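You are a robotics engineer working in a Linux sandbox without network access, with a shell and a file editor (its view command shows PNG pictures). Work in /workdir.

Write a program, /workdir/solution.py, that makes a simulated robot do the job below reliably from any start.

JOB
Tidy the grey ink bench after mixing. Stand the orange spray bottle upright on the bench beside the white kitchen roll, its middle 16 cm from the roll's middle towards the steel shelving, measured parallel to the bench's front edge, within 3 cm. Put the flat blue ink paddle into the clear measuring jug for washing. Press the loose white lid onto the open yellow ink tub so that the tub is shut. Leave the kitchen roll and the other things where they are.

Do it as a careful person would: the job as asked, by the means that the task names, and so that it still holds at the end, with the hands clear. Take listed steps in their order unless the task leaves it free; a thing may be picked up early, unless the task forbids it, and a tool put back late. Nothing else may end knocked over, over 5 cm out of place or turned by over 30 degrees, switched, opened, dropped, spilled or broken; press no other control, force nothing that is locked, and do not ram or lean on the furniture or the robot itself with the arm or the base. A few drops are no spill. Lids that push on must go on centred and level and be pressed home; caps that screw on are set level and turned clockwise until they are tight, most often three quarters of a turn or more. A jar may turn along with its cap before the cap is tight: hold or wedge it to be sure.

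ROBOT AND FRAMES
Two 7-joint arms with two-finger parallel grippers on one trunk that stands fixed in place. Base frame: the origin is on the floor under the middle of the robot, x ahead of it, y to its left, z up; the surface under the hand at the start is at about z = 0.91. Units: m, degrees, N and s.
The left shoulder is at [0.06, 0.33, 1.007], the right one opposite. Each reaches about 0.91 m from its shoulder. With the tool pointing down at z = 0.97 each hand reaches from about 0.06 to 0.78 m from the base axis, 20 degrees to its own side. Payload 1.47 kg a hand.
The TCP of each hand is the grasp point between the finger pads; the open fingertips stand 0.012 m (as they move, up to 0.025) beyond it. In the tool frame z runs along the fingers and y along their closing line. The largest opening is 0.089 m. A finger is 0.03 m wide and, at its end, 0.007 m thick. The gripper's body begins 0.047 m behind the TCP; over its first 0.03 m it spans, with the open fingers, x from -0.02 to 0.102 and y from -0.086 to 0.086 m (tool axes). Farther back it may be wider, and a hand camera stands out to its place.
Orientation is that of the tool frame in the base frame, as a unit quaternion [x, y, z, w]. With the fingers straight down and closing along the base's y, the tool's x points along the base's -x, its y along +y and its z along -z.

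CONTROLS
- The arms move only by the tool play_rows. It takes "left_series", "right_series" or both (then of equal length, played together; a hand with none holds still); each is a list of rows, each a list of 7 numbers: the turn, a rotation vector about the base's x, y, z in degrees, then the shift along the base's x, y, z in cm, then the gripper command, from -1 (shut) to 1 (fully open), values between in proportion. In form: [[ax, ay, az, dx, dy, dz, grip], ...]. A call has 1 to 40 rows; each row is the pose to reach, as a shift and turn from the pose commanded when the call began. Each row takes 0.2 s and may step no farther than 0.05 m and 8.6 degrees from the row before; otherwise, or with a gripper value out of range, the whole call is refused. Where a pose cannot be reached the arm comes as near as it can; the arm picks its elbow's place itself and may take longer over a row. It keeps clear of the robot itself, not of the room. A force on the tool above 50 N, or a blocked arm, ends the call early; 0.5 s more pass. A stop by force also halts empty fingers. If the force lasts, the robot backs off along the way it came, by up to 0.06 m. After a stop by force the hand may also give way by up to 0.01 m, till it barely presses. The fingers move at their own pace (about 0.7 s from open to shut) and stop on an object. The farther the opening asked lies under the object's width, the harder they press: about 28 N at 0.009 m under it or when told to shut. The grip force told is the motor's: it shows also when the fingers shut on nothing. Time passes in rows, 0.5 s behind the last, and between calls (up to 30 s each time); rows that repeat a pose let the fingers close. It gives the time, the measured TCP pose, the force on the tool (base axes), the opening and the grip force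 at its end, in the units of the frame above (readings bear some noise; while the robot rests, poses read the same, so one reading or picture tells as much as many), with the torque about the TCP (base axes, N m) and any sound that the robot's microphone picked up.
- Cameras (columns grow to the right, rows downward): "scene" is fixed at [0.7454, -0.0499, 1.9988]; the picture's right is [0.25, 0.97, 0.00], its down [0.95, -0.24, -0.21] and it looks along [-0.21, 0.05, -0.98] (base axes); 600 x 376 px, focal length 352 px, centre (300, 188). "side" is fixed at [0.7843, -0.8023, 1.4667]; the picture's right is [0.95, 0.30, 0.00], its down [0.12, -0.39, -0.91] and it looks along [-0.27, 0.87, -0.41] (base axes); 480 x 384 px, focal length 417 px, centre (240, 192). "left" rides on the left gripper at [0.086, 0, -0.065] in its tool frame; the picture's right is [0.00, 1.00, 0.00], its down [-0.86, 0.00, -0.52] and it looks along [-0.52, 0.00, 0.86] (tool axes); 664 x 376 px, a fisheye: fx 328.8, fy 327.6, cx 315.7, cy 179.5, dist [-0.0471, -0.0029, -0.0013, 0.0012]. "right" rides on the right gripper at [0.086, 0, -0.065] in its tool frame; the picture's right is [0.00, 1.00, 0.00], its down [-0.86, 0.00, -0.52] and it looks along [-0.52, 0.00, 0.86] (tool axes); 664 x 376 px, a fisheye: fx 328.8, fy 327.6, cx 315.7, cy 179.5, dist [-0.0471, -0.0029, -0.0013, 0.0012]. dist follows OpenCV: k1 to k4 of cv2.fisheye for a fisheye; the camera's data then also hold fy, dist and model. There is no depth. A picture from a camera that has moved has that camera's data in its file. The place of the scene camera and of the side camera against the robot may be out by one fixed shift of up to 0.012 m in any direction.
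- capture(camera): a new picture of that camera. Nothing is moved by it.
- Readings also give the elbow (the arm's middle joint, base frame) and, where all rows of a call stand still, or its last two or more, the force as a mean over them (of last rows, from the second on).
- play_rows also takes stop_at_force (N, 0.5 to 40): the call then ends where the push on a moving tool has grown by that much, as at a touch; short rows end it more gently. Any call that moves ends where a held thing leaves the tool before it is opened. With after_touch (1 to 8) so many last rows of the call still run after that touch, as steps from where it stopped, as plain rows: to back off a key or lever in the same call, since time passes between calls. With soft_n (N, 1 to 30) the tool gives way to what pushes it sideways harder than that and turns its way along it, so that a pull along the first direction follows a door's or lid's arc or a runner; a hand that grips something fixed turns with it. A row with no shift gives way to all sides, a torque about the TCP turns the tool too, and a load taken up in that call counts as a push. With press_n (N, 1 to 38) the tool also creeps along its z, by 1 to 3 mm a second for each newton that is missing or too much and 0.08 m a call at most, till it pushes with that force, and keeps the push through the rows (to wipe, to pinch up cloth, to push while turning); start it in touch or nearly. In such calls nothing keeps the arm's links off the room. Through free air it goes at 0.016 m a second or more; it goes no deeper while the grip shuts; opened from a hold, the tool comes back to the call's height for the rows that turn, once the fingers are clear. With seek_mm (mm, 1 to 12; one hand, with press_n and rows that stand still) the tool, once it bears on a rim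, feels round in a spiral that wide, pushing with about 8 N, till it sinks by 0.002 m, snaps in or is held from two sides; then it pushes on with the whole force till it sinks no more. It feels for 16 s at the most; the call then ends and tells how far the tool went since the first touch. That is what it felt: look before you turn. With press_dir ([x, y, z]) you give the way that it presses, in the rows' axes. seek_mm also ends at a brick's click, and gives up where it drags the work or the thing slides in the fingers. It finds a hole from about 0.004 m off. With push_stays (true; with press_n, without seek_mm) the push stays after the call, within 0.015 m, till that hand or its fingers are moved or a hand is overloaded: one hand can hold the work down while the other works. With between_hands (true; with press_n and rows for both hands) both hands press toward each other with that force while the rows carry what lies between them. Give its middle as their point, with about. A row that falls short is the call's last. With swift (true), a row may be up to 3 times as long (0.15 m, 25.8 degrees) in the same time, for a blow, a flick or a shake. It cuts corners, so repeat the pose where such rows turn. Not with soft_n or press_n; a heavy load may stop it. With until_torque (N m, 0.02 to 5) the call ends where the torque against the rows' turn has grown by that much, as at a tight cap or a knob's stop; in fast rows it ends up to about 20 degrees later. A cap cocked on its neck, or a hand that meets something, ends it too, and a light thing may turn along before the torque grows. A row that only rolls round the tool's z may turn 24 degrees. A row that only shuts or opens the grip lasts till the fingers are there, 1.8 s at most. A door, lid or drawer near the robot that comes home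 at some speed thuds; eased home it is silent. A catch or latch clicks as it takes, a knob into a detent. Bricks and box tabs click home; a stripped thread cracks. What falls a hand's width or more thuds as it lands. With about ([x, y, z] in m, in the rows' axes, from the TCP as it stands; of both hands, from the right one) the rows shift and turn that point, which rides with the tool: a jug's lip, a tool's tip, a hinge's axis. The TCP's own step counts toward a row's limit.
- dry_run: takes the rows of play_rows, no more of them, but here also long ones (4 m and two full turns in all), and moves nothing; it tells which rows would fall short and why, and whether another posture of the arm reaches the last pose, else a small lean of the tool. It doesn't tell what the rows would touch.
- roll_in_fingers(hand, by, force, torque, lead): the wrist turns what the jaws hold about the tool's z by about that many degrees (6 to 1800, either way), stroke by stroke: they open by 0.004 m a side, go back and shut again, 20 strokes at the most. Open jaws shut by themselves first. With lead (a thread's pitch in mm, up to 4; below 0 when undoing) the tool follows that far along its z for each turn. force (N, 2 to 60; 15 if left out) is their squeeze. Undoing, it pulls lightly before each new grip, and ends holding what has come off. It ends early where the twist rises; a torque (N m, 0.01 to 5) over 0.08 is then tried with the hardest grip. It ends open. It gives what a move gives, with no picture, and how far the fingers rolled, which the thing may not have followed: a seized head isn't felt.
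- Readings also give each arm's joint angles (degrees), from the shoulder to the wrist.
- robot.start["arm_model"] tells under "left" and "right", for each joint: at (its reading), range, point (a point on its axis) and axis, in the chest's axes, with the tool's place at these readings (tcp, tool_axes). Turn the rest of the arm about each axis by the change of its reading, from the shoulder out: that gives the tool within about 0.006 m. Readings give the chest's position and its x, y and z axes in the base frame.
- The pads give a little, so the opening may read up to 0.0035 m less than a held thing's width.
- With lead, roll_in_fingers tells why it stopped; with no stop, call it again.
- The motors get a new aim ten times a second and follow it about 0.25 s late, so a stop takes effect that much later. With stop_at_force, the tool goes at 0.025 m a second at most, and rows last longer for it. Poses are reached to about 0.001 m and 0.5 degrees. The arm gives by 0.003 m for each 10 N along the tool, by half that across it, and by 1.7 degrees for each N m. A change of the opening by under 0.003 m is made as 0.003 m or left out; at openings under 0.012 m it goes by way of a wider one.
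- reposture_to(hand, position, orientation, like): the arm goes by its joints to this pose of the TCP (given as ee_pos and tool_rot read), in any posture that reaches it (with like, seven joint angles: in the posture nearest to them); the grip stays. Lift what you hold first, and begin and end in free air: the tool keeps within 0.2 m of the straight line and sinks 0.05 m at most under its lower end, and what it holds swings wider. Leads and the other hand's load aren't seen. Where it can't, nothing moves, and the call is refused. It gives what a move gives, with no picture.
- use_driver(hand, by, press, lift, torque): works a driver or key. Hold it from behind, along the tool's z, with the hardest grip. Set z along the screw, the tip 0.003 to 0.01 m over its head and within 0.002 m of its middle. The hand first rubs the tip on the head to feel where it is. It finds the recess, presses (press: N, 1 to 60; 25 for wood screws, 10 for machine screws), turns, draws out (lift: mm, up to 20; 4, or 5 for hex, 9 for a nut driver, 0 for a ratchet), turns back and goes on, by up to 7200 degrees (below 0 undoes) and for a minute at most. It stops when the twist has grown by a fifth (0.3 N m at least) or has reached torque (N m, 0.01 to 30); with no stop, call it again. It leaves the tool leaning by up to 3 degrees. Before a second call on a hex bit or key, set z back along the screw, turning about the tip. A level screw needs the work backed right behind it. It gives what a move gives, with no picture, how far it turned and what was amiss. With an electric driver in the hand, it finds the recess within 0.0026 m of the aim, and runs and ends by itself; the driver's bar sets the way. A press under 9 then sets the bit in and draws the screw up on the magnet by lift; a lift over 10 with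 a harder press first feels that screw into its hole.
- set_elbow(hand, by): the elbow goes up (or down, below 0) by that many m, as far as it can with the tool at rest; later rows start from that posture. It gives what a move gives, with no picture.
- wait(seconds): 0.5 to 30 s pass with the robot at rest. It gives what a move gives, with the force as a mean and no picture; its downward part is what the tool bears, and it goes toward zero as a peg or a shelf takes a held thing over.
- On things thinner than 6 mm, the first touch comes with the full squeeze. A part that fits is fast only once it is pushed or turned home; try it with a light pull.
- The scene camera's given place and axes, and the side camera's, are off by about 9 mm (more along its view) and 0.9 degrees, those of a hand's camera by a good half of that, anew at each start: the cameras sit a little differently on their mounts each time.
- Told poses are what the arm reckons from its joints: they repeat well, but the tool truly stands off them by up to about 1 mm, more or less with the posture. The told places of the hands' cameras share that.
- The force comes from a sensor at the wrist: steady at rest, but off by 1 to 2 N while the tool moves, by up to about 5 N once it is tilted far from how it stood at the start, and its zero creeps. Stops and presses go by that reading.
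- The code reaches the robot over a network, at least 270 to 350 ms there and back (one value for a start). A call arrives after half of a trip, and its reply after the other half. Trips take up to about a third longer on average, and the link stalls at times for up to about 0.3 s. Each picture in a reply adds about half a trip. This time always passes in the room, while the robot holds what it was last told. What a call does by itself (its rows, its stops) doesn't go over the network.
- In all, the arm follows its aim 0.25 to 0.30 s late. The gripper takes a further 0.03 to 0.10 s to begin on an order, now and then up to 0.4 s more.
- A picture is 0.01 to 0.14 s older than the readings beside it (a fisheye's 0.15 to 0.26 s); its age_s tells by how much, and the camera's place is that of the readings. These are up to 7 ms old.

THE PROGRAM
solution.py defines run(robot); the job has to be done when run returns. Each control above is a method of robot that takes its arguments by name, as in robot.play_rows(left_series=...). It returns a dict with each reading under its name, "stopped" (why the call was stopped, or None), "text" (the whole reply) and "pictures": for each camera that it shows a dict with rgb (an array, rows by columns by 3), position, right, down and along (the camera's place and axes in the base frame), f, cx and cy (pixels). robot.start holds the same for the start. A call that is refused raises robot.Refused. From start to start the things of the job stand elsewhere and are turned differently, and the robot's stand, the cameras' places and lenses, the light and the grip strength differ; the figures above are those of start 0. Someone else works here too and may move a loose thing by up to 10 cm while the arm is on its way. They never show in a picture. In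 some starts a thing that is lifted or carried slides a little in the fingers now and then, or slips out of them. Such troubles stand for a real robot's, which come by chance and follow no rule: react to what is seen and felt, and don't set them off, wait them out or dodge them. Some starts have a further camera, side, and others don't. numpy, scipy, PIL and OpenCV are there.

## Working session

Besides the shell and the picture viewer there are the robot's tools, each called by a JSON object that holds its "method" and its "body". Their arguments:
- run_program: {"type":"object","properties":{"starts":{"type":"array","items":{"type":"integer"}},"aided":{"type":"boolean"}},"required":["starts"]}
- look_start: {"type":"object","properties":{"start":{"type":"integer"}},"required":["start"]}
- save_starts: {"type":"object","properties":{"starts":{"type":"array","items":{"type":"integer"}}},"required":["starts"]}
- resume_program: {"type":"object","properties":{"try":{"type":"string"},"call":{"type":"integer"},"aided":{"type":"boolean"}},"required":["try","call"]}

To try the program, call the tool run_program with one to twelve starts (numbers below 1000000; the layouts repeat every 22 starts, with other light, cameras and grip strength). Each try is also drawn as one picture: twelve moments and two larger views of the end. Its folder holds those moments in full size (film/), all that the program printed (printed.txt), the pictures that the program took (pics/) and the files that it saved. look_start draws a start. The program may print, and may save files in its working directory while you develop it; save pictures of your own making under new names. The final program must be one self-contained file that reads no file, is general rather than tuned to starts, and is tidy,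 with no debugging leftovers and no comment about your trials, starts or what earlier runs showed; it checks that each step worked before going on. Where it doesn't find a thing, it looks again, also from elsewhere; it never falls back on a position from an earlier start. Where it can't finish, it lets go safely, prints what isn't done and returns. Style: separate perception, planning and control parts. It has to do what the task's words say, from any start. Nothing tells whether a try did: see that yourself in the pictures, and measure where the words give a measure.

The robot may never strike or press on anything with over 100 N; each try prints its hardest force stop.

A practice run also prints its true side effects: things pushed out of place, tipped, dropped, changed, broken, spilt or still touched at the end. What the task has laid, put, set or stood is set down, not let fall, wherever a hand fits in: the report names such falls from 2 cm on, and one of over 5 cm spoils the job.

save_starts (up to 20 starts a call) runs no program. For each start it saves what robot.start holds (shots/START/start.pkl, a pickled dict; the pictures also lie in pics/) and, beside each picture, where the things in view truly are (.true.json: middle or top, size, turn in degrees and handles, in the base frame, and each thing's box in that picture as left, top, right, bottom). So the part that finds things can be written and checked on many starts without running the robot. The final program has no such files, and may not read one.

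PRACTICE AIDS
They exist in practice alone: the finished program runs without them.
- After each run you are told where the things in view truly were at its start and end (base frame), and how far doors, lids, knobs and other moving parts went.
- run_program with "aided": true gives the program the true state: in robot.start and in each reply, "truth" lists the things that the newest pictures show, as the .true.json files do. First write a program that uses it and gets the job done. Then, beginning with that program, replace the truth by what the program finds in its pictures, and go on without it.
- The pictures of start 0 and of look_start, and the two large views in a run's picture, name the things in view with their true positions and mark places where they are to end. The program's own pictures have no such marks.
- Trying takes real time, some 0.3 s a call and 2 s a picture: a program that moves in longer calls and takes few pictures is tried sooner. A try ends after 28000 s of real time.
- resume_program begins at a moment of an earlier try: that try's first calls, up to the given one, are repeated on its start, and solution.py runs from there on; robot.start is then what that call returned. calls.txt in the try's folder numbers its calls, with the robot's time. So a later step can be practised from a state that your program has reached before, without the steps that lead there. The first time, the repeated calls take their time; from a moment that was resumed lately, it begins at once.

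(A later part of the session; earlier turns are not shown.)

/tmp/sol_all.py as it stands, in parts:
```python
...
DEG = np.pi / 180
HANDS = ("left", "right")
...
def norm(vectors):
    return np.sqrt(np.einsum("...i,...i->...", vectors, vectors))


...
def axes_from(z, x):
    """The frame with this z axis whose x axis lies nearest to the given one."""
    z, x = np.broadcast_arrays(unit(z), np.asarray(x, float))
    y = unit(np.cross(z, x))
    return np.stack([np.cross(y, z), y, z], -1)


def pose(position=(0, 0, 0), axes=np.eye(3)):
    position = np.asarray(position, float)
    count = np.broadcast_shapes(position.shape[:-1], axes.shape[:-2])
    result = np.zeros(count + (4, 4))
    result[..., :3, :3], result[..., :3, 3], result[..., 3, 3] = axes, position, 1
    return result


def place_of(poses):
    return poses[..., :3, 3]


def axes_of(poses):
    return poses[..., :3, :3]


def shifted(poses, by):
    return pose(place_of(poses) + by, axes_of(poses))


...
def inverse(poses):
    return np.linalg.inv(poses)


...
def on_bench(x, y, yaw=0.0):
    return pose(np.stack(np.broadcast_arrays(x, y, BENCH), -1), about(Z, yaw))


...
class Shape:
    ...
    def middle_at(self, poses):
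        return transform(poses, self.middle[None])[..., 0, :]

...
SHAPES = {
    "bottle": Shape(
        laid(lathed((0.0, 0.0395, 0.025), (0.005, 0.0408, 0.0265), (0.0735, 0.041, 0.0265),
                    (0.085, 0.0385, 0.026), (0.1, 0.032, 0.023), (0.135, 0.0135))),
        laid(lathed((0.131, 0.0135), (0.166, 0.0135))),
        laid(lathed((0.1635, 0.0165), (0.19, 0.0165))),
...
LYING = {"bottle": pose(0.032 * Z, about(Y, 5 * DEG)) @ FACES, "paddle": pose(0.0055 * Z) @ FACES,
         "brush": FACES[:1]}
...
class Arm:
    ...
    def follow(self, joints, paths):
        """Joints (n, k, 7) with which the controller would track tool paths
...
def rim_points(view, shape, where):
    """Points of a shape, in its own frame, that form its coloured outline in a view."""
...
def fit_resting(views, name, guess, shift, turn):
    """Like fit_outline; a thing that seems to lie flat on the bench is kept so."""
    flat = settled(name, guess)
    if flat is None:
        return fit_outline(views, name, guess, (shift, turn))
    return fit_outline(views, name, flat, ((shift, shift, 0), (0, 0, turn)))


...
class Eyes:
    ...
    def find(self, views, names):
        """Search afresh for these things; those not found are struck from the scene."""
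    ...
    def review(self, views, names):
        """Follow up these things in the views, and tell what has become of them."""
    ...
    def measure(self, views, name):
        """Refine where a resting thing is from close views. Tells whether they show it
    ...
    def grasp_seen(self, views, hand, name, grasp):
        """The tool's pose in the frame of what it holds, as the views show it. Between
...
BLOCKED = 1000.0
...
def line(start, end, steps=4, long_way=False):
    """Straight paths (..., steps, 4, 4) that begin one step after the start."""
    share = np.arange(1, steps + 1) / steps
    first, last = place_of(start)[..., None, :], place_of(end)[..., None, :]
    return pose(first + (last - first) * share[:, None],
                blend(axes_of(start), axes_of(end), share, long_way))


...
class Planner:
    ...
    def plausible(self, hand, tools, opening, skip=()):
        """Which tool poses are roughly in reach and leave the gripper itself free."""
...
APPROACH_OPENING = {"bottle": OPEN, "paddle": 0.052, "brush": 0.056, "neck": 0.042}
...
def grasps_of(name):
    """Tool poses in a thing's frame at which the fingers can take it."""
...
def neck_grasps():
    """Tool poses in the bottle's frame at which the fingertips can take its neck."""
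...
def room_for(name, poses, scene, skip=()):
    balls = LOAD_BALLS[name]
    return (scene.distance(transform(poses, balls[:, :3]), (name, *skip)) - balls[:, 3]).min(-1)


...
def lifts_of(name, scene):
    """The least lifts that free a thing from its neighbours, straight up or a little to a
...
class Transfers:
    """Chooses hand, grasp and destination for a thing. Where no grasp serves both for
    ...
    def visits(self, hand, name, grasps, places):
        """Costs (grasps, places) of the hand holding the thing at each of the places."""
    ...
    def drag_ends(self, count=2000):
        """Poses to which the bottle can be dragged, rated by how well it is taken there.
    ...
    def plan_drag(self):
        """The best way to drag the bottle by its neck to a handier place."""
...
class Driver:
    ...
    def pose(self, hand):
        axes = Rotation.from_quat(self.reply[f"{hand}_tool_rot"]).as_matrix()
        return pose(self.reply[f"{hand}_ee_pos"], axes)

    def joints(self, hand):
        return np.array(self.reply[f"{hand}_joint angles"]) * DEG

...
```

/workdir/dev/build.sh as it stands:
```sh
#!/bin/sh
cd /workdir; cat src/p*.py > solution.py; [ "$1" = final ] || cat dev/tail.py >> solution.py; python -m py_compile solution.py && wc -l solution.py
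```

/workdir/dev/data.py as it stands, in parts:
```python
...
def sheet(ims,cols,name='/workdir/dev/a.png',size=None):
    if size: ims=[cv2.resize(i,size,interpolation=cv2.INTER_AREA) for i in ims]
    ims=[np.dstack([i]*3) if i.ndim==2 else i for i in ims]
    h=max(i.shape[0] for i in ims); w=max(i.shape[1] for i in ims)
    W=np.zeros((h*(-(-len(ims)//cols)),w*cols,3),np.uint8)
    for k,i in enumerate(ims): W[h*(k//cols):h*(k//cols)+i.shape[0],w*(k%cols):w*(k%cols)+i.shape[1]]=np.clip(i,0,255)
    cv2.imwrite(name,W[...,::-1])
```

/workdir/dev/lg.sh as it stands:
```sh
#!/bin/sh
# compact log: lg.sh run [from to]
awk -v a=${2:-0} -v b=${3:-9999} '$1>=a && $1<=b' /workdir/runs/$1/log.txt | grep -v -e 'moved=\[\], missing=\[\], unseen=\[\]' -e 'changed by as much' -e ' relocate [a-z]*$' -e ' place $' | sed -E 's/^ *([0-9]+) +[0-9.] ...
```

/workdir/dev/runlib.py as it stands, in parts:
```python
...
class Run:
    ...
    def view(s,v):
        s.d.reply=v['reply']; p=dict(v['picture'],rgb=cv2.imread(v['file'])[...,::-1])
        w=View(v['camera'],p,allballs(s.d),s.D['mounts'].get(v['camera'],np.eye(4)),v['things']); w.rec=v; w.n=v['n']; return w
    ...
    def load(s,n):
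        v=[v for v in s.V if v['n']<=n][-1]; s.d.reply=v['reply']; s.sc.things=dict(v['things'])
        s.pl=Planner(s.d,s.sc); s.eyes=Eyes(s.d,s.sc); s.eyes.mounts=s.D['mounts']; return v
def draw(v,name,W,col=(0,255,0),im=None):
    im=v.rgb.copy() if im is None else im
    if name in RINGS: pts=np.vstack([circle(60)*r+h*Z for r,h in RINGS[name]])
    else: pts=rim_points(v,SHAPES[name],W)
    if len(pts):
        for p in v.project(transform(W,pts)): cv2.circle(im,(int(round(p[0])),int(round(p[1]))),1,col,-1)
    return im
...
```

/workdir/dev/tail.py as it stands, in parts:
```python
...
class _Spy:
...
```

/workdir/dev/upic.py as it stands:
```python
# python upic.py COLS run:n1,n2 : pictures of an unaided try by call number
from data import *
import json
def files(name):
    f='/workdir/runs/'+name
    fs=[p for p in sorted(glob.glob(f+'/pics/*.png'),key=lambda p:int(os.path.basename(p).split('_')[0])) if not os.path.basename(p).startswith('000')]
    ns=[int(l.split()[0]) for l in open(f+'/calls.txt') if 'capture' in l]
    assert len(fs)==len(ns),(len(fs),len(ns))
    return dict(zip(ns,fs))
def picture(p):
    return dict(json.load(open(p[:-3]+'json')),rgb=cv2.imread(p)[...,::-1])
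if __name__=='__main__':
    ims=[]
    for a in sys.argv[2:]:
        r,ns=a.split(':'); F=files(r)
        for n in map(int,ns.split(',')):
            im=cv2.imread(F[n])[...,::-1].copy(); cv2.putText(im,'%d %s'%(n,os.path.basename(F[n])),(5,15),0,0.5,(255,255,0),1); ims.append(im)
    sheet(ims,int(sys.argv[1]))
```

View /workdir/dev/a.png

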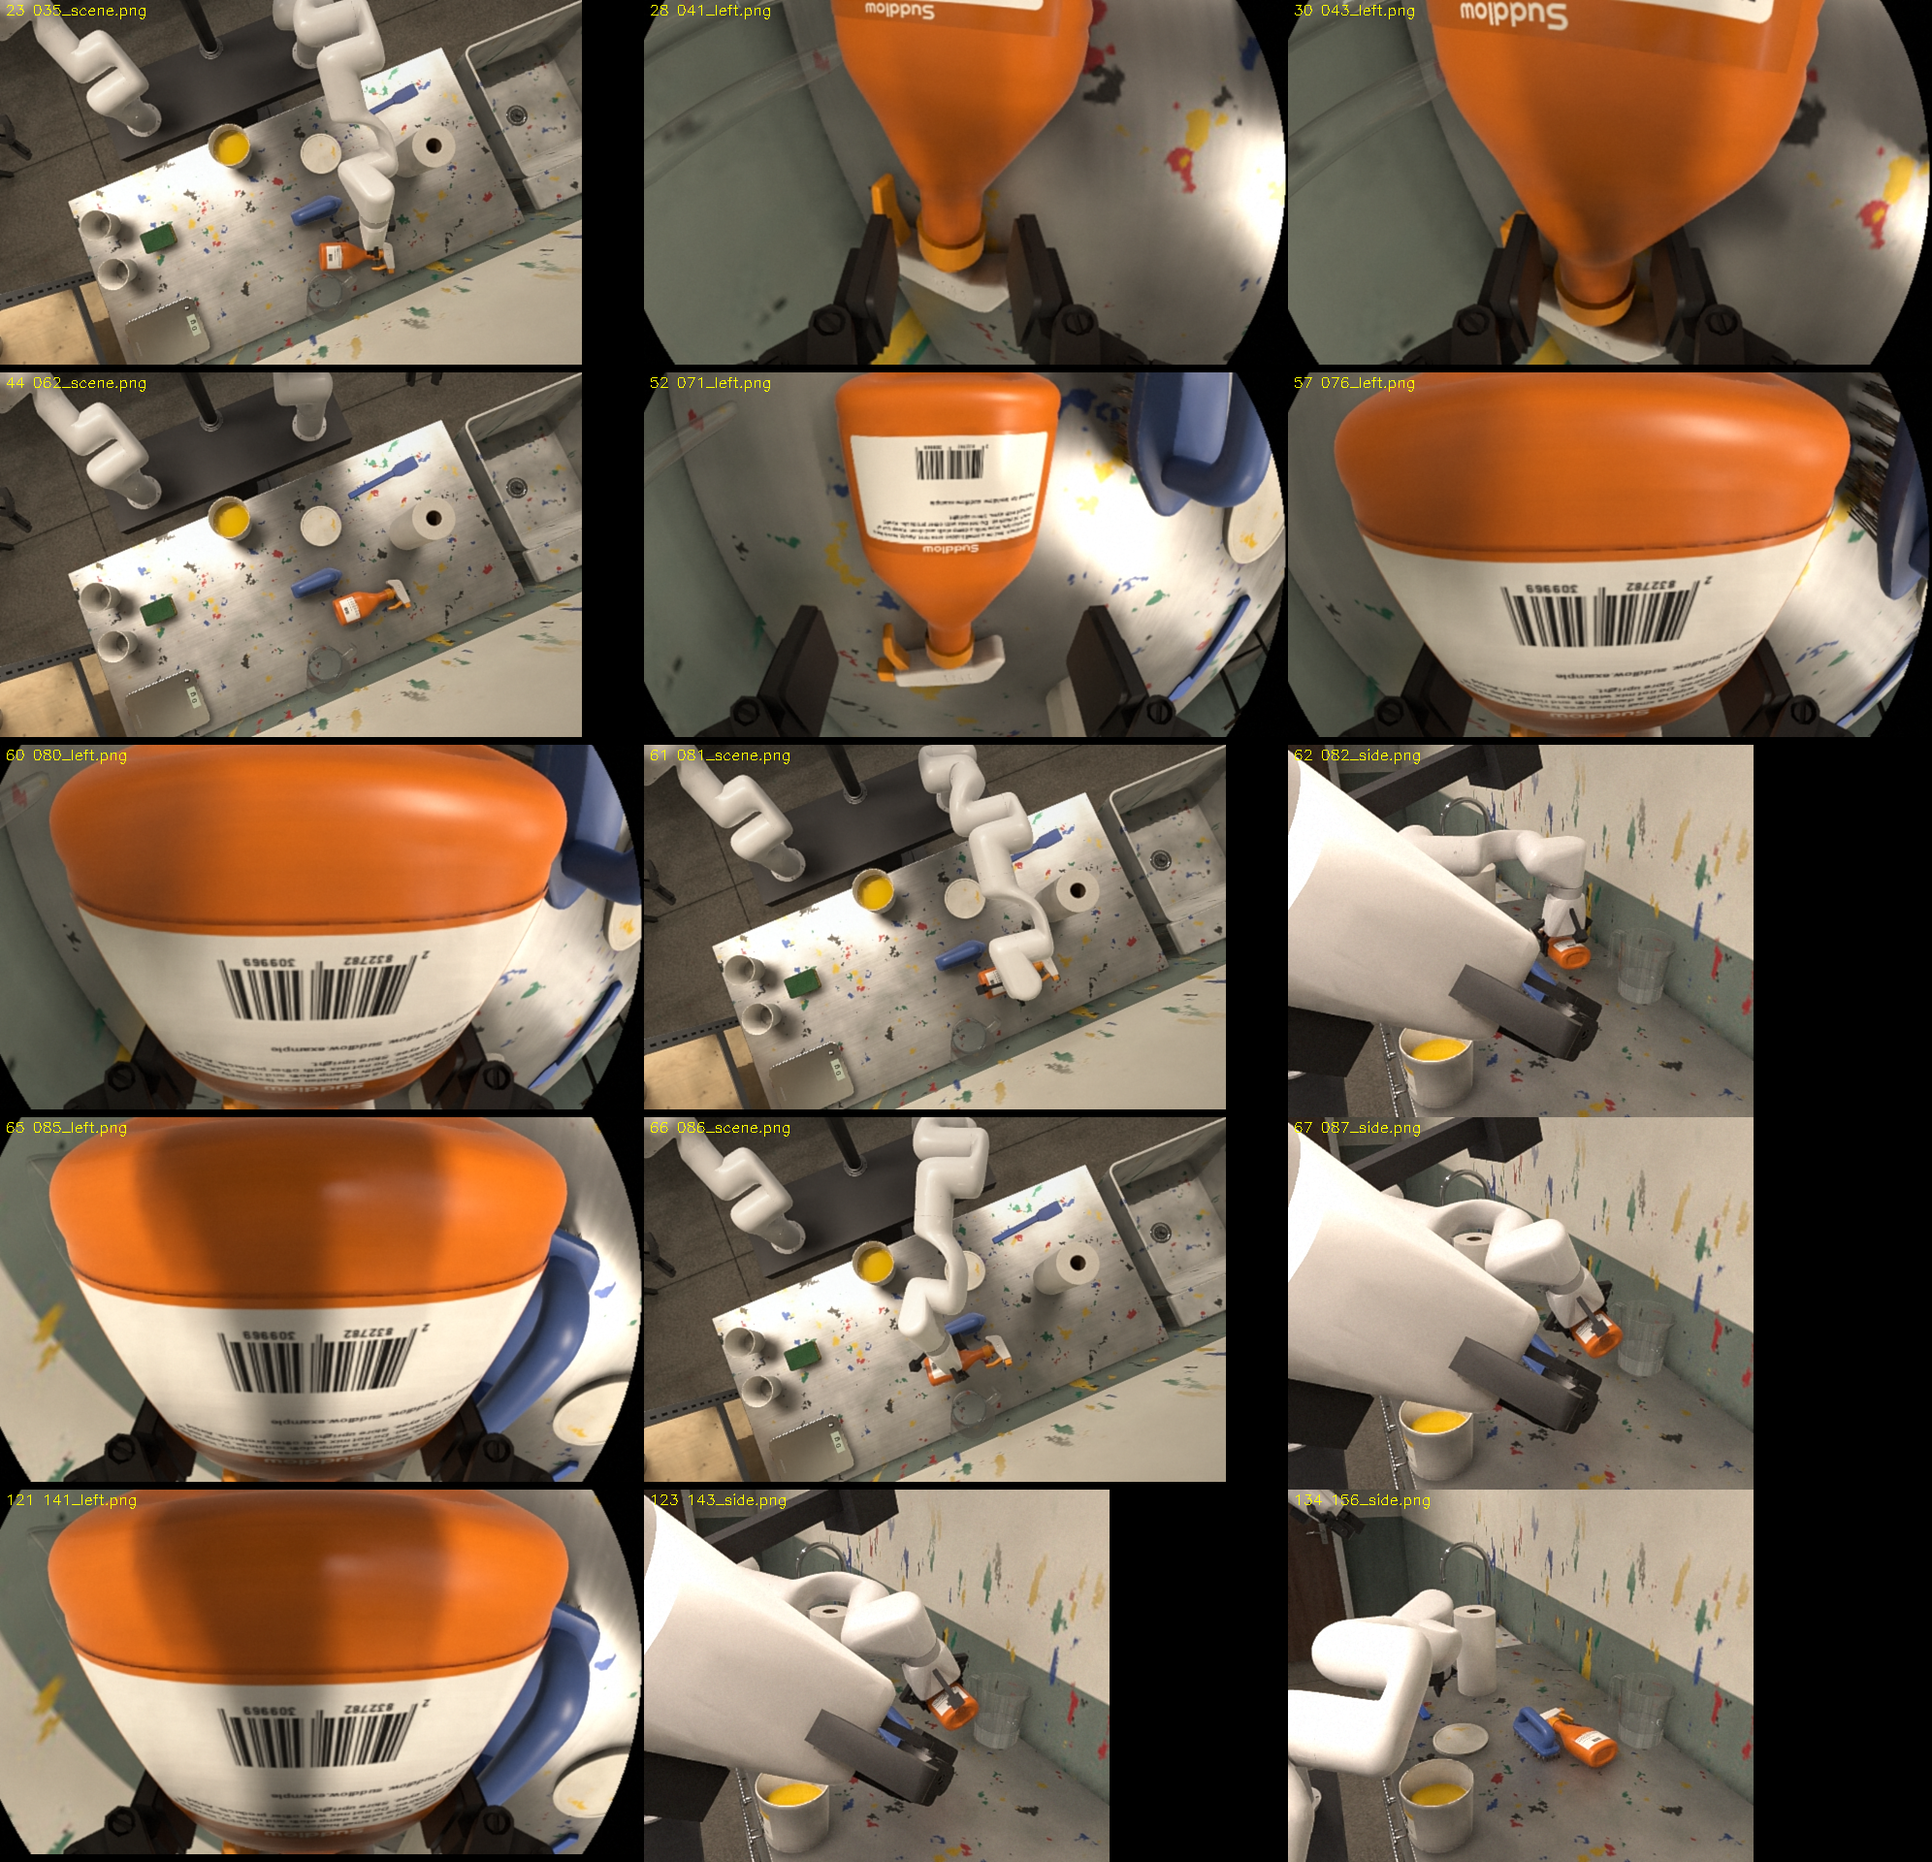

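```bash
cd /workdir; sh dev/build.sh; cat >> solution.py <<'EOF'
class _Stop(BaseException): pass
_note0=_Spy._note
def _note1(s,rep):
    _note0(s,rep)
    if _S['n']>=82: raise _Stop()
_Spy._note=_note1
_run=run
def run(robot):
    try: _run(robot)
    except _Stop: pass
EOF
python -m py_compile solution.py
```

```text
2615 solution.py
```

{"method": "run_program", "body": {"starts": [146], "aided": true}}

```text
start 146: the program ran to its end; ended at 224 s after 82 calls; force stops 0; side effects: spray is still touched; picture: runs/050_start146/film.png
truly, at the start (base frame, m): small spray bottle middle [0.79, 0.165, 0.932], turned 159.0 degrees; ink bench worktop top [0.588, 0.05, 0.91], turned -90.0 degrees; blue ink paddle middle [0.386, 0.438, 0.916], turned 96.0 degrees; measuring jug middle [0.837, 0.051, 0.982], turned 105.0 degrees; yellow ink tub middle [0.336, -0.056, 0.964], turned -107.0 degrees; yellow ink tub lid middle [0.45, 0.194, 0.915], turned 90.0 degrees; scrubbing brush middle [0.609, 0.11, 0.952], turned 89.0 degrees
truly, at the end (base frame, m): small spray bottle middle [0.546, -0.151, 0.933], turned 79.0 degrees; ink bench worktop top [0.588, 0.05, 0.91], turned -90.0 degrees; blue ink paddle middle [0.386, 0.438, 0.916], turned 96.0 degrees; measuring jug middle [0.837, 0.051, 0.982], turned 105.0 degrees; yellow ink tub middle [0.336, -0.056, 0.964], turned -107.0 degrees; small spray bottle trigger middle [0.606, -0.194, 0.929], turned to -0.0 degrees (shut 0.0, open 20.0); sponge middle [0.5, -0.37, 0.926]; scrubbing brush middle [0.609, 0.11, 0.952], turned 89.0 degrees; kitchen scale tare button middle [0.725, -0.364, 0.929], slid to -0.0 (shut 0.0, open 0.002); yellow ink tub lid middle [0.45, 0.194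, 0.915], turned 90.0 degrees; mixing cup middle [0.55, -0.5, 0.955], turned 90.0 degrees; mixing cup middle [0.4, -0.5, 0.955], turned 90.0 degrees; kitchen scale middle [0.78, -0.45, 0.919], turned -180.0 degrees
truly, parts that move: kitchen scale tare button slides from 0 (shut) to 2 (open) mm: -0 at the start, -0 to -0 on the way, -0 at the end; small spray bottle trigger turns from 0 (shut) to 20 (open) degrees: -0 at the start, -0 to -0 on the way, -0 at the end; second ink bench drawer slides from 0 (shut) to 475 (open) mm: 0 at the start, 0 to 0 on the way, 0 at the end
```

```bash
cd /workdir; cp dev/final_v2.py solution.py; sh dev/lg.sh 050_start146 0 130 | cut -c1-210; cat src/p1a_views.py | sed -n 1,150p
```

```text
0 tour 
20 find bottle err[-1.7,1.9,0.2] paddle err[-0.1,-1.2,-0.5] brush err[-0.0,-0.5,-0.5] tub err[0.0,0.0,-0.5] roll err[-0.8,-1.3,0.0] lid err[-0.5,-1.1,-0.2] jug err[0.3,-0
20 pick bottle
20  plan left c6.7 (.145 -.008 -.014) tilt10.0 cam-1 
26  m bottle True 0.97 (.742 .065 .942) yaw69 el-5 err[-1.5,2.2,0.2] 
28  m bottle True 1.0 (.742 .065 .942) yaw70 el-5 err[-2.1,2.4,0.2] 
30  m bottle True 1.0 (.742 .066 .942) yaw70 el-5 err[-2.4,4.0,0.2] 
31  grip left .0328 
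42  m bottle True 0.98 (.718 .127 .942) yaw86 el-5 err[-1.7,1.7,0.2] 
47 pick bottle
47  plan left c34.6 (.085 .000 .003) tilt5.0 cam-1 
53  m bottle True 0.98 (.718 .128 .942) yaw86 el-5 err[-1.7,2.8,0.2] 
55  m bottle True 1.0 (.718 .129 .942) yaw86 el-5 err[-1.9,3.3,0.2] 
57  m bottle True 0.82 (.716 .128 .942) yaw86 el-5 err[-4.3,2.8,0.2] 
58  grip left .0788 
62 seen bottle (.085 .002 .003) tilt6.0 cam-1 was (.085 .002 .002) tilt5.2 cam-1 cert None err[-3.2,2.4,-0.4] w.0788 tt 95 
67  seen bottle (.085 .001 .001) tilt7.9 cam-1 was (.085 .002 .003) tilt6.0 cam-1 cert 0.79 err[-1.1,2.6,-5.4] w.0788 tt 84 
72  seen bottle (.084 .001 .003) tilt6.5 cam-1 was (.085 .001 .001) tilt7.9 cam-1 cert 0.69 err[0.6,4.1,-0.1] w.0788 tt 61 
78  seen bottle (.085 -.001 .003) tilt5.4 cam-1 was (.084 .001 .003) tilt6.5 cam-1 cert 0.94 err[3.3,0.2,0.2] w.0788 tt 94 
79  lower (.440 -.123 .942) yaw-11 el-5
82 END {'bottle': '(.441 -.123 .948) yaw-11 el-5','paddle': '(.386 .437 .915) yaw95 el0','roll': '(.573 .435 .910) yaw0 el0','lid': '(.450 .193 .910) yaw0 el0'} cpu 55


# =============================================================================
# Perception: cameras, their calibration, and finding the bench and the things
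# =============================================================================

SEARCH_AREA = ((0.18, 1.06), (-0.72, 0.80))
SCREENS = {"roll": (ROLL_RADIUS, ROLL_HEIGHT), "jug": (JUG_RADIUS, JUG_HEIGHT)}


def grid(area, cell, z):
    xs, ys = (np.arange(low, high, cell) for low, high in area)
    return np.stack(np.broadcast_arrays(xs[:, None], ys[None, :], z), -1)


def around(place, reach):
    return tuple((place[i] - reach, place[i] + reach) for i in range(2))


def as_complex(pairs):
    return pairs[..., 0] + 1j * pairs[..., 1]


def sample(image, pixels):
    """Image values at pixel positions of any array shape; zero outside the image."""
    flat = pixels.reshape(-1, 2).astype(np.float32)
    sheet = np.resize(flat, (len(flat) // 512 + 1, 512, 2))
    values = cv2.remap(image, sheet, None, cv2.INTER_LINEAR)
    return values.reshape((-1,) + image.shape[2:])[:len(flat)].reshape(
        pixels.shape[:-1] + image.shape[2:])


def sample_finely(image, pixels):
    """Like sample, for few pixels of a plain image, and smooth enough to fit with."""
    return map_coordinates(image, pixels.T[::-1], output=float, order=1, mode="nearest")


def vertex(before, peak, after):
    """Where a parabola through three equally spaced values peaks, in steps."""
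    return 0.5 * (before - after) / min(before - 2 * peak + after, -1e-9)


class View:
    """One picture, with its camera's model and a mask of where the robot is in the way."""

    def __init__(self, camera, picture, robot_balls, mount, things):
        self.camera, self.rgb = camera, np.ascontiguousarray(picture["rgb"][..., :3])
        self.told = pose(picture["position"], axes_from(picture["along"], picture["right"]))
        self.pose = self.told @ mount
        self.focal = np.array([picture["f"], picture.get("fy", picture["f"])])
        self.centre = np.array([picture["cx"], picture["cy"]])
        self.fisheye = picture["dist"] if picture.get("model") == "fisheye" else None
        self.clear = self.mask(*robot_balls)
        self.screens = [(place_of(things[name]), *size) for name, size in SCREENS.items()
                        if name in things]
        self.outlines = {}

    def project(self, points):
        local = seen_from(self.pose, points)
        if self.fisheye is None:
            return local[..., :2] / np.maximum(local[..., 2:], 1e-3) * self.focal + self.centre
        off_axis = norm(local[..., :2]) + 1e-9
        angle = np.minimum(np.arctan2(off_axis, local[..., 2]), 1.5)
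        bent = angle * np.polyval([*self.fisheye[::-1], 1.0], angle * angle)
        return local[..., :2] * (bent / off_axis)[..., None] * self.focal + self.centre

    def pixel_size(self, points):
        return norm(points - place_of(self.pose)) / self.focal[0]

    def mask(self, centres, radii):
        clear = np.zeros(self.rgb.shape[:2], np.float32)
        clear[2:-2, 2:-2] = 1
        if self.fisheye is not None:
            pixels = np.moveaxis(np.indices(clear.shape)[::-1], 0, -1)
            clear[norm((pixels - self.centre) / self.focal) > 0.97] = 0
        for centre, radius in zip(centres, radii + (0.005 if self.camera in HANDS else 0.015)):
            line_of_sight = centre - place_of(self.pose)
            if line_of_sight @ self.pose[:3, 2] > radius:
                disc = pose(centre, axes_from(line_of_sight, self.pose[:3, 0]))
                corners = self.project(transform(disc, circle(16) * radius))
                cv2.fillPoly(clear, [np.int32(corners.clip(-5000, 5000))], 0)
        return clear

    def without(self, shape, where):
        """The same view, with a thing and what lies behind it masked out."""
        view = copy.copy(self)
        view.clear = self.clear.copy()
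        for piece in shape.pieces:
            corners = np.int32(self.project(transform(where, piece)).clip(-5000, 5000))
            cv2.fillConvexPoly(view.clear, cv2.convexHull(corners), 0)
            cv2.polylines(view.clear, [cv2.convexHull(corners)], True, 0, 7)
        return view

    def sees(self, points, pixels):
        """Which points show in their true colour. The roll hides what is behind it, and
        the jug's wall washes it out."""
        seen = sample(self.clear, pixels) > 0.99
        sight = place_of(self.pose) - points
        for foot, radius, height in self.screens:
            low = points - foot
            run = as_complex(sight) * np.clip((height - low[..., 2]) / sight[..., 2], 1e-6, 1)
            low = as_complex(low)
            nearest = np.abs(low + run * np.clip(-(low / run).real, 0, 1))
            seen &= (nearest > radius) | (np.maximum(abs(low), abs(low + run)) < radius - 0.002)
        return seen

    @cached_property
    def colours(self):
        """The picture, smoothed a little and balanced so that the bench is grey."""
        image = cv2.GaussianBlur(self.rgb.astype(np.float32), (0, 0), 0.6) + 4
        pixels = image[::4, ::4][self.clear[::4, ::4] > 0]
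        dull = pixels[(np.ptp(pixels, axis=1) < 0.3 * pixels.max(1)) & (pixels.max(1) < 245)]
        if len(dull) > 100:
            image /= np.median(dull / dull.mean(1, keepdims=True), axis=0)
        return image

    @cached_property
    def edges(self):
        """Edge strength (0 to 1) times the cosine and sine of twice the gradient's angle."""
        level = cv2.GaussianBlur(np.log(self.colours + 20), (0, 0), 0.7)
        dx, dy = (cv2.Sobel(level, cv2.CV_32F, i, 1 - i, scale=1 / 8) for i in (1, 0))
        tensor = np.dstack([(dx * dx - dy * dy).sum(2), (2 * dx * dy).sum(2)])
        strength = norm(tensor)
        noise = np.median(strength[self.clear > 0]) if self.clear.any() else 1.0
        return tensor / (strength + 3 * noise + 1e-9)[..., None]

    def outline(self, colour):
        """Signed distance in pixels to the border of the patches of a colour."""
        if colour not in self.outlines:
            patches = COLOURS[colour](*np.moveaxis(self.colours, -1, 0)).astype(np.uint8)
            borders, _ = cv2.findContours(patches, cv2.RETR_EXTERNAL, cv2.CHAIN_APPROX_SIMPLE)
            cv2.drawContours(patches, borders, -1, 1, cv2.FILLED)
            outside, inside = (cv2.distanceTransform(image, cv2.DIST_L2, 5).clip(0, 200)
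                               for image in (1 - patches, patches))
            self.outlines[colour] = np.where(patches, 0.5 - inside, outside - 0.5)
        return self.outlines[colour]


COLOURS = {
    "orange": lambda r, g, b: (r - b > 0.5 * r) & (g < 0.72 * r) & (g - b > 0.13 * r) & (r > 35),
    "yellow": lambda r, g, b: (r - b > 0.55 * r) & (g > 0.68 * r) & (r > 70),
    "blue": lambda r, g, b: (b - r > 0.26 * b) & (b - g > 0.15 * b) & (b > 35),
}


# ----- Calibration: the paint flecks on the bench must coincide in all views -----

def fleck_map(view, cell):
    """The bench's texture as seen from above, where it is usable, and its corners."""
    points = grid(SEARCH_AREA, cell, BENCH)
```

```bash
cd /workdir/dev; cat > t28.py <<'EOF'
from runlib import *
import upic
r=Run('050_start146'); F=upic.files('049_start146')
v=r.load(60); ref=[u for u in r.V if u['n']==60][0]
told=lambda p:pose(p['position'],axes_from(p['along'],p['right']))
C=inverse(r.d.pose('left'))@told(ref['picture']); print(C.round(3))
r.load(57); W0=r.sc.things['bottle']; print({k:place_of(p).round(3) for k,p in r.sc.things.items()})
def goto(n):
    r.d.reply=dict(ref['reply']); p=upic.picture(F[n]); tool=told(p)@inverse(C)
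    q=r.d.arms['left'].follow(r.d.joints('left'),line(r.d.pose('left'),tool,12)[None])[0][0,-1]
    r.d.reply.update({'left_ee_pos':place_of(tool),'left_tool_rot':Rotation.from_matrix(axes_of(tool)).as_quat(),'left_joint angles':q/DEG})
    return tool
def views(*ns):
    return [r.eyes.view(os.path.basename(F[n])[4:-4],upic.picture(F[n])) for n in ns]
gd=lambda g:'(%.3f %.3f %.3f) tilt%.1f'%(*place_of(g),np.arcsin(g[0,2])/DEG)
if __name__=='__main__':
    tool=goto(57); r.eyes.measure(views(57),'bottle'); g0=inverse(r.sc.things['bottle'])@tool; print(gd(g0)); g=g0
    import sol_all
    f0=sol_all.fit_outline
    def f(*a,**k):
        w,c=f0(*a,**k); print('    fit',gd(inverse(w)@r.d.pose('left')),c and round(c,2)); return w,c
    sol_all.fit_outline=f
    ims=[]
    for n in (60,65,69,73,121):
        tool=goto(n); V=views(n,n+1,n+2); r.sc.carried='bottle'
        g=r.eyes.grasp_seen(V,'left','bottle',g); print(n,gd(g),(tool@inverse(g))[:3].round(2).tolist())
        if n<70: ims+=[draw(u,'bottle',tool@inverse(g)) for u in V]
    sheet(ims,3)
EOF
python t28.py
```

```text
[[ 0.    -0.856 -0.518  0.087]
 [ 1.     0.001 -0.002  0.   ]
 [ 0.003 -0.518  0.856 -0.065]
 [ 0.     0.     0.     1.   ]]
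{'bottle': array([0.718, 0.129, 0.942]), 'paddle': array([0.386, 0.437, 0.916]), 'brush': array([0.609, 0.11 , 0.91 ]), 'tub': array([ 0.336, -0.056,  0.91 ]), 'roll': array([0.573, 0.435, 0.91 ]), 'lid': array([0.45 , 0.193, 0.91 ]), 'jug': array([0.841, 0.036, 0.91 ])}
(0.086 0.001 0.001) tilt9.7
    fit (0.085 0.001 0.001) tilt11.3 0.8
    fit (0.085 0.001 0.000) tilt11.5 0.81
    fit (0.085 0.001 0.000) tilt11.5 0.8
    fit (0.086 0.001 0.001) tilt21.7 None
    fit (0.086 0.001 0.001) tilt33.7 None
60 (0.085 0.001 0.001) tilt11.3 [[0.05, 1.0, -0.01, 0.72], [0.99, -0.05, -0.12, 0.13], [-0.12, -0.0, -0.99, 0.98]]
    fit (0.085 0.001 -0.001) tilt12.1 0.78
    fit (0.085 0.001 -0.000) tilt12.0 0.78
    fit (0.085 0.001 -0.001) tilt12.0 0.78
    fit (0.085 0.001 -0.001) tilt12.0 0.78
    fit (0.087 0.001 0.014) tilt21.7 0.99
65 (0.087 0.001 0.014) tilt21.7 [[0.15, 0.85, 0.5, 0.67], [0.98, -0.09, -0.15, -0.03], [-0.08, 0.51, -0.86, 1.07]]
    fit (0.087 0.001 0.014) tilt22.3 0.99
    fit (0.085 0.001 -0.001) tilt12.2 0.78
    fit (0.085 0.001 -0.001) tilt12.0 0.78
    fit (0.087 0.001 0.014) tilt22.8 0.99
    fit (0.087 0.001 0.014) tilt21.9 0.99
69 (0.087 0.001 0.014) tilt22.3 [[0.16, 0.85, 0.5, 0.67], [0.98, -0.09, -0.16, -0.03], [-0.09, 0.52, -0.85, 1.07]]
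    fit (0.087 0.001 0.014) tilt22.7 0.93
    fit (0.085 0.001 -0.001) tilt12.1 0.78
    fit (0.085 0.001 -0.000) tilt11.8 0.79
    fit (0.087 0.001 0.014) tilt23.0 0.93
    fit (0.087 0.001 0.014) tilt22.6 1.0
73 (0.087 0.001 0.014) tilt22.7 [[0.16, 0.85, 0.5, 0.67], [0.98, -0.09, -0.17, -0.03], [-0.1, 0.52, -0.85, 1.07]]
    fit (0.087 0.001 0.014) tilt23.0 0.99
    fit (0.085 0.001 -0.001) tilt12.3 0.78
    fit (0.085 0.001 -0.000) tilt12.2 0.78
    fit (0.087 0.001 0.014) tilt23.1 0.99
    fit (0.087 0.001 0.014) tilt22.8 1.0
121 (0.087 0.001 0.014) tilt23.0 [[0.17, 0.85, 0.51, 0.67], [0.98, -0.09, -0.17, -0.03], [-0.1, 0.53, -0.84, 1.07]]
```

View /workdir/dev/a.png

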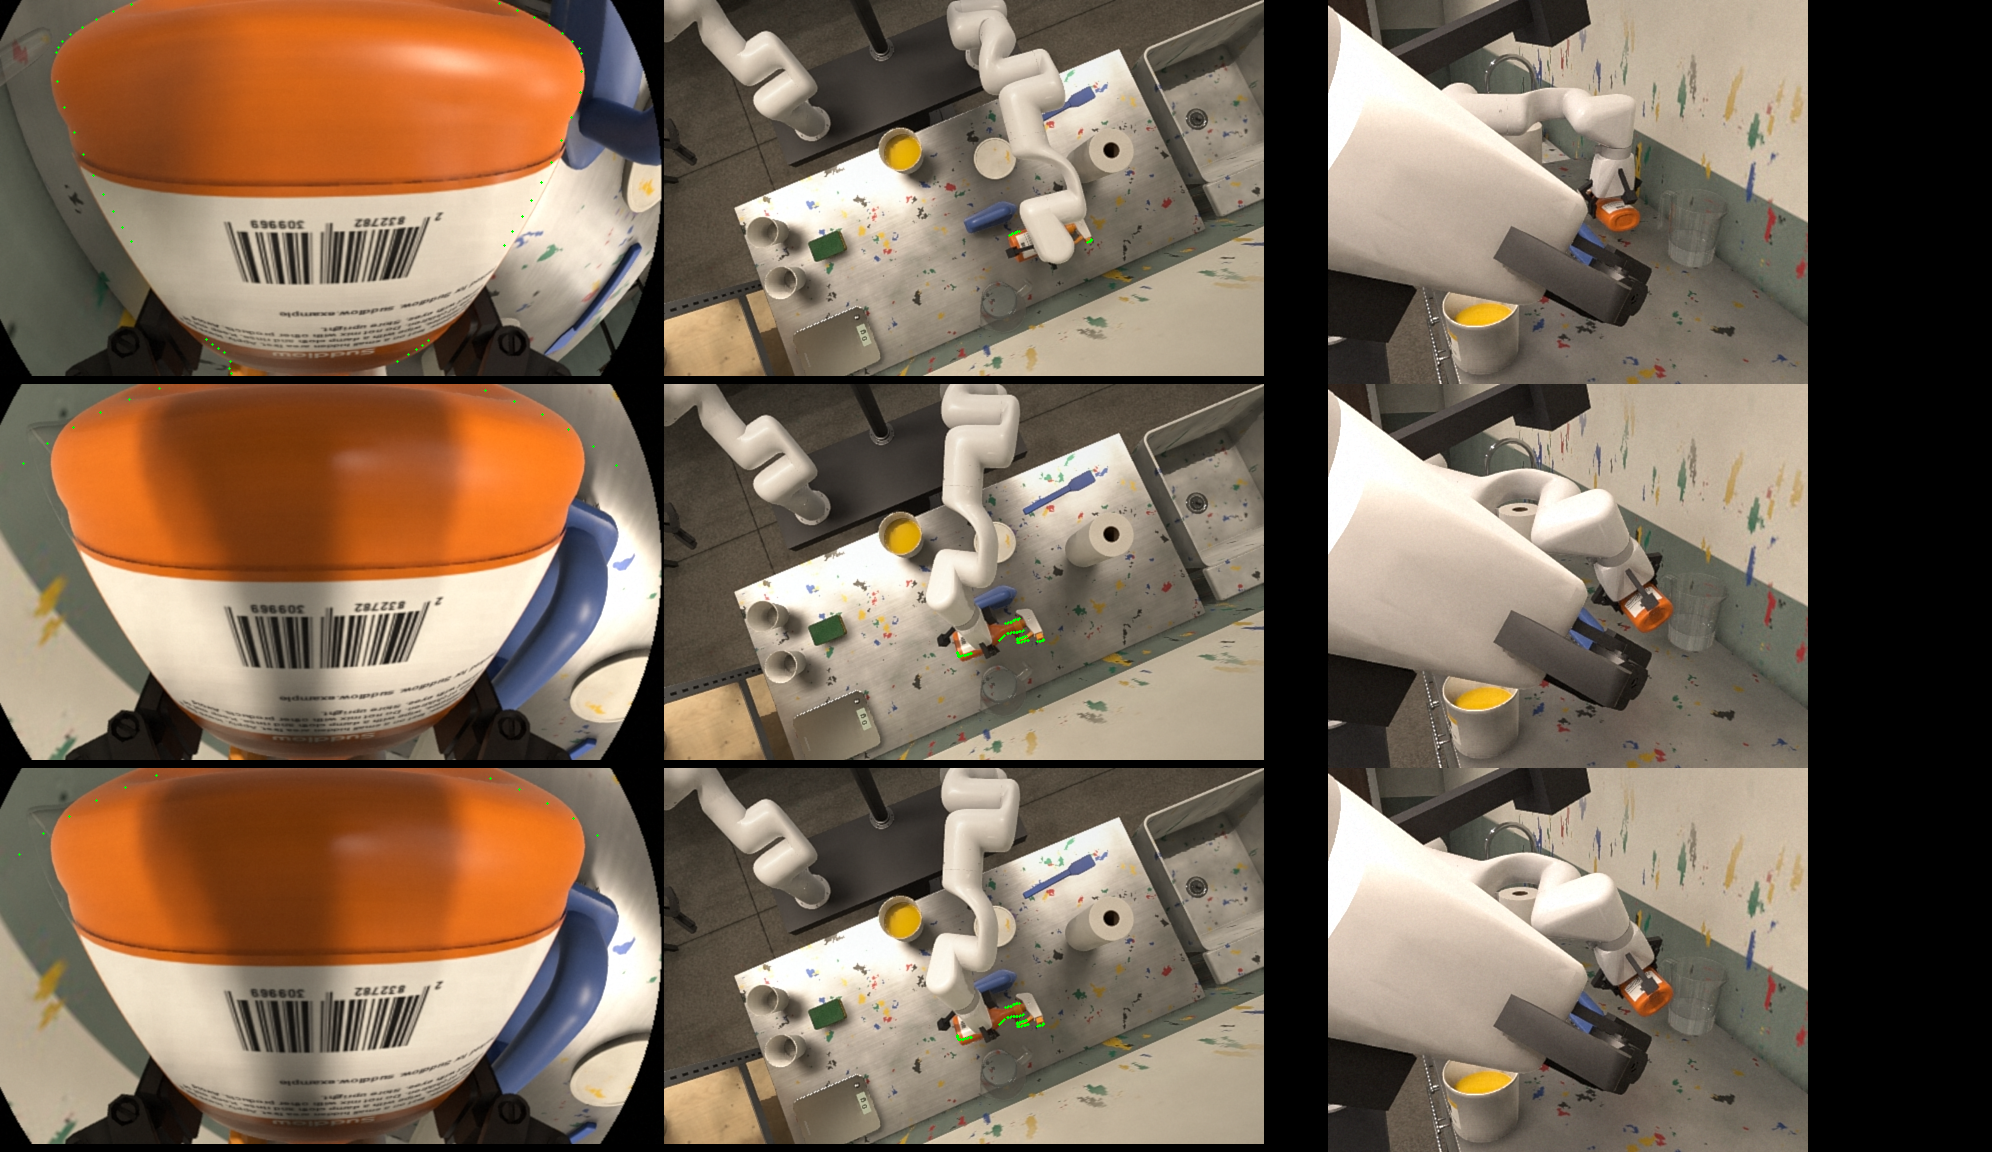

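```bash
cd /workdir/dev; cat > t29.py <<'EOF'
from t28 import *
r.load(20); sc=r.sc
ns=sorted(F); last=ns[-4:]; print(last,[os.path.basename(F[n]) for n in last])
r.d.reply=dict([u for u in r.V if u['n']<=20][-1]['reply'])
V=views(134,*[n for n in ns if 131<=n<=133]); V=[v for v in V if v.camera in('scene','side')]
print(r.eyes.review(V,['brush']),sc.things['brush'][:3,3])
r.eyes.find(V,['bottle']); W=sc.things['bottle']; print(W.round(3), SHAPES['bottle'].middle_at(W))
pickle.dump(dict(sc.things),open('s146.pkl','wb'))
T=Transfers(r.pl); print('room here',room_for('bottle',W,sc))
G=grasps_of('bottle'); here=lifts_of('bottle',sc)
for h in HANDS: print(h,(T.visits(h,'bottle',G,here).min(1)<BLOCKED).sum())
e=T.drag_ends(); print(e.costs)
N=neck_grasps()
for h in HANDS: print(h,r.pl.plausible(h,W@N.poses,APPROACH_OPENING['neck']).sum(), r.pl.plausible(h,W@N.poses,APPROACH_OPENING['neck'],('brush',)).sum(), r.pl.plausible(h,W@N.poses,APPROACH_OPENING['neck'],('bottle',)).sum())
try: print(T.plan_drag().cost)
except Setback as x: print(x)
EOF
python t29.py; grep -l grasp_seen t*.py
```

```text
[[ 0.    -0.856 -0.518  0.087]
 [ 1.     0.001 -0.002  0.   ]
 [ 0.003 -0.518  0.856 -0.065]
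 [ 0.     0.     0.     1.   ]]
{'bottle': array([0.718, 0.129, 0.942]), 'paddle': array([0.386, 0.437, 0.916]), 'brush': array([0.609, 0.11 , 0.91 ]), 'tub': array([ 0.336, -0.056,  0.91 ]), 'roll': array([0.573, 0.435, 0.91 ]), 'lid': array([0.45 , 0.193, 0.91 ]), 'jug': array([0.841, 0.036, 0.91 ])}
[612, 613, 614, 615] ['640_scene.png', '641_right.png', '642_left.png', '643_side.png']
t14.py
t16.py
t18.py
t28.py
tail.pyTraceback (most recent call last):
  File "/workdir/dev/t29.py", line 6, in <module>
    print(r.eyes.review(V,['brush']),sc.things['brush'][:3,3])
          ~~~~~~~~~~~~~^^^^^^^^^^^^^
  File "/tmp/sol_all.py", line 946, in review
    found, certainty = self.check(views, name, things[name])
                                               ~~~~~~^^^^^^
KeyError: 'brush'
```

```bash
cd /workdir/dev; sed -i 's/^r.load(20); sc=r.sc/r.load(23); sc=r.sc/' t29.py; python t29.py | tail -14; cat t18.py
```

```text
[[ 0.    -0.856 -0.518  0.087]
 [ 1.     0.001 -0.002  0.   ]
 [ 0.003 -0.518  0.856 -0.065]
 [ 0.     0.     0.     1.   ]]
{'bottle': array([0.718, 0.129, 0.942]), 'paddle': array([0.386, 0.437, 0.916]), 'brush': array([0.609, 0.11 , 0.91 ]), 'tub': array([ 0.336, -0.056,  0.91 ]), 'roll': array([0.573, 0.435, 0.91 ]), 'lid': array([0.45 , 0.193, 0.91 ]), 'jug': array([0.841, 0.036, 0.91 ])}
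[612, 613, 614, 615] ['640_scene.png', '641_right.png', '642_left.png', '643_side.png']
Review(moved=[], missing=[], unseen=[]) [0.609 0.11  0.91 ]
from runlib import *
r=Run('036_start91')
v=r.load(126); tool=r.d.pose('left'); g=inverse(r.sc.things['bottle'])@tool
ims=[]
for ns in ((130,132,133),(137,),(139,)):
    views=r.views(*ns); 
    for k in range(3):
        t=time.time(); g1=r.eyes.grasp_seen(views,'left','bottle',g); W=r.d.pose('left')@inverse(g1)
        tr=views[-1].rec['truth']['bottle']
        print(ns,place_of(g1),g1[:3,1],'err',SHAPES['bottle'].middle_at(W)-tr[0],'tilt',np.arccos(W[2,0])/DEG,tr[2],'%.1fs'%(time.time()-t),len(r.eyes.slips('left','bottle',g)))
    ims+=[draw(v,'bottle',W) for v in views]
sheet(ims,3)Traceback (most recent call last):
  File "/workdir/dev/t29.py", line 7, in <module>
    r.eyes.find(V,['bottle']); W=sc.things['bottle']; print(W.round(3), SHAPES['bottle'].middle_at(W))
                                 ~~~~~~~~~^^^^^^^^^^
KeyError: 'bottle'
```

```bash
cd /workdir/dev; python - <<'EOF'
s=open('t29.py').read()
s=s.replace("r.eyes.find(V,['bottle']); W=sc.things['bottle'];","""gs=[on_bench(0,0,99*DEG)@L for L in LYING['bottle']]; gs=[shifted(g,(np.array([0.69,0.088,0])-SHAPES['bottle'].middle_at(g))*(1,1,0)) for g in gs]
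fs=[fit_resting(V,'bottle',g,0.01,0.1) for g in gs]; print([f[1] for f in fs]); W=sc.things['bottle']=max(fs,key=lambda f:f[1])[0];""")
open('t29.py','w').write(s)
EOF
python t29.py | tail -14
```

```text
[612, 613, 614, 615] ['640_scene.png', '641_right.png', '642_left.png', '643_side.png']
Review(moved=[], missing=[], unseen=[]) [0.609 0.11  0.91 ]
[np.float64(0.7248322147651006), np.float64(0.8800000000000001)]
[[-0.164  0.986  0.014  0.699]
 [ 0.983  0.165 -0.086 -0.021]
 [-0.087  0.    -0.996  0.942]
 [ 0.     0.     0.     1.   ]] [0.6873 0.0905 0.9322]
room here -0.012382509045060924
left 0
right 0
[2.787  2.8338 2.9221 2.9294 2.9826 2.9865]
left 2 63 6
right 0 16 0
neither hand can take the bottle
```

```bash
cd /workdir/dev; grep -h "grasp_seen" ../runs/045_start1*/log.txt | head -3; cat > t30.py <<'EOF'
from runlib import *
import re,collections
rows=[]
for f in sorted(glob.glob('/workdir/runs/04[2-5]_start*')):
    if not os.path.exists(f+'/dev.pkl'): continue
    try: r=Run(os.path.basename(f))
    except Exception as e: print(f,e); continue
    byn={v['n']:v for v in r.V}
    for l in open(f+'/log.txt'):
        if 'grasp_seen ->' not in l: continue
        n=int(l.split()[0]); name=l.split('->')[1].split()[0]; ns=[]
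        m=n
        while m in byn and byn[m]['camera'] not in [byn[k]['camera'] for k in ns]: ns.append(m); m-=1
        if not ns: continue
        v=byn[ns[0]]; r.d.reply=v['reply']
        if name not in v['things']: continue
        W=v['things'][name]; hand=min(HANDS,key=lambda h:norm(place_of(r.d.pose(h))-SHAPES[name].middle_at(W)))
        own=[byn[k] for k in ns if byn[k]['camera']==hand]
        if not own: continue
        g=inverse(W)@r.d.pose(hand)
        rows.append((os.path.basename(f),n,name,hand,ns,len(rim_points(r.view(own[0]),SHAPES[name],W)),np.arcsin(g[0,2])/DEG,np.sign(g[0,0]),g[2,3]*np.sign(g[2,2])))
pickle.dump(rows,open('regards.pkl','wb'))
for name in ('bottle','paddle','brush'):
    c=np.array([x[5] for x in rows if x[2]==name]); print(name,len(c),np.percentile(c,[0,1,5,10,25,50,75]) if len(c) else '')
for x in rows:
    if x[5]<25: print(x[:4],x[5],round(x[6]),x[7],round(x[8],3))
EOF
time python t30.py | head -60
```

```text
 34  117.3  grasp_seen -> bottle (0.085 -0.001 -0.001) tilt29.8 cam-1 was (0.085 -0.001 -0.000) tilt30.0 cam-1 cert 0.17 err[1.1, 0.0, 0.4](age0) w0.0788 true tilt 95 [0.3s]
 38  126.2   grasp_seen -> bottle (0.085 -0.001 -0.002) tilt29.3 cam-1 was (0.085 -0.001 -0.001) tilt29.8 cam-1 cert 1.0 err[0.4, 3.4, 1.3](age0) w0.0788 true tilt 113 [0.5s]
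 42  134.7   grasp_seen -> bottle (0.085 -0.001 -0.002) tilt30.4 cam-1 was (0.085 -0.001 -0.002) tilt29.3 cam-1 cert 0.42 err[-2.0, 0.4, -1.4](age0) w0.0788 true tilt 147 [0.4s]
/workdir/runs/043_start91 
bottle 262 [ 3.   14.83 38.05 46.   56.   63.   71.  ]
paddle 154 [11.  13.  20.  23.  31.  39.5 44. ]
brush 0 
('044_start101', 499, 'paddle', 'left') 24 20 -1.0 -0.025
('044_start105', 164, 'paddle', 'right') 20 21 1.0 -0.026
('044_start106', 188, 'paddle', 'right') 22 31 1.0 -0.022
('044_start96', 297, 'paddle', 'right') 15 26 1.0 -0.023
('044_start97', 232, 'paddle', 'right') 20 28 -1.0 -0.024
('044_start97', 236, 'paddle', 'right') 24 28 -1.0 -0.024
('044_start98', 223, 'paddle', 'right') 20 30 -1.0 -0.025
('044_start98', 227, 'paddle', 'right') 21 31 -1.0 -0.023
('044_start98', 231, 'paddle', 'right') 21 31 -1.0 -0.023
('044_start98', 242, 'paddle', 'right') 11 35 -1.0 -0.016
('044_start98', 246, 'paddle', 'right') 13 34 -1.0 -0.021
('044_start98', 250, 'paddle', 'right') 14 34 -1.0 -0.021
('044_start98', 255, 'paddle', 'right') 13 34 -1.0 -0.023
('044_start99', 144, 'paddle', 'right') 13 21 1.0 -0.023
('045_start107', 159, 'paddle', 'right') 16 21 1.0 -0.022
('045_start121', 142, 'paddle', 'right') 20 21 1.0 -0.023
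('045_start127', 272, 'paddle', 'right') 22 -10 -1.0 -0.023
('045_start127', 276, 'paddle', 'right') 23 -8 -1.0 -0.021
('045_start127', 280, 'paddle', 'right') 23 -8 -1.0 -0.021
('045_start127', 285, 'paddle', 'right') 24 -7 -1.0 -0.015
('045_start127', 288, 'paddle', 'right') 23 -26 -1.0 -0.034
('045_start127', 292, 'paddle', 'right') 23 -26 -1.0 -0.034
('045_start127', 295, 'paddle', 'right') 24 -9 -1.0 -0.023
('045_start127', 299, 'paddle', 'right') 24 -9 -1.0 -0.023
('045_start127', 303, 'paddle', 'right') 23 -9 -1.0 -0.021
('045_start127', 308, 'paddle', 'right') 24 -9 -1.0 -0.022
('045_start128', 199, 'paddle', 'right') 24 25 -1.0 -0.025
('045_start129', 34, 'bottle', 'left') 3 35 -1.0 -0.0
('045_start129', 38, 'bottle', 'left') 8 32 -1.0 0.0
('045_start129', 42, 'bottle', 'left') 13 32 -1.0 0.001
('045_start129', 47, 'bottle', 'left') 20 36 -1.0 -0.002
('045_start129', 53, 'bottle', 'left') 16 34 -1.0 -0.003
real	0m9.612s
user	0m8.414s
sys	0m1.260s
```

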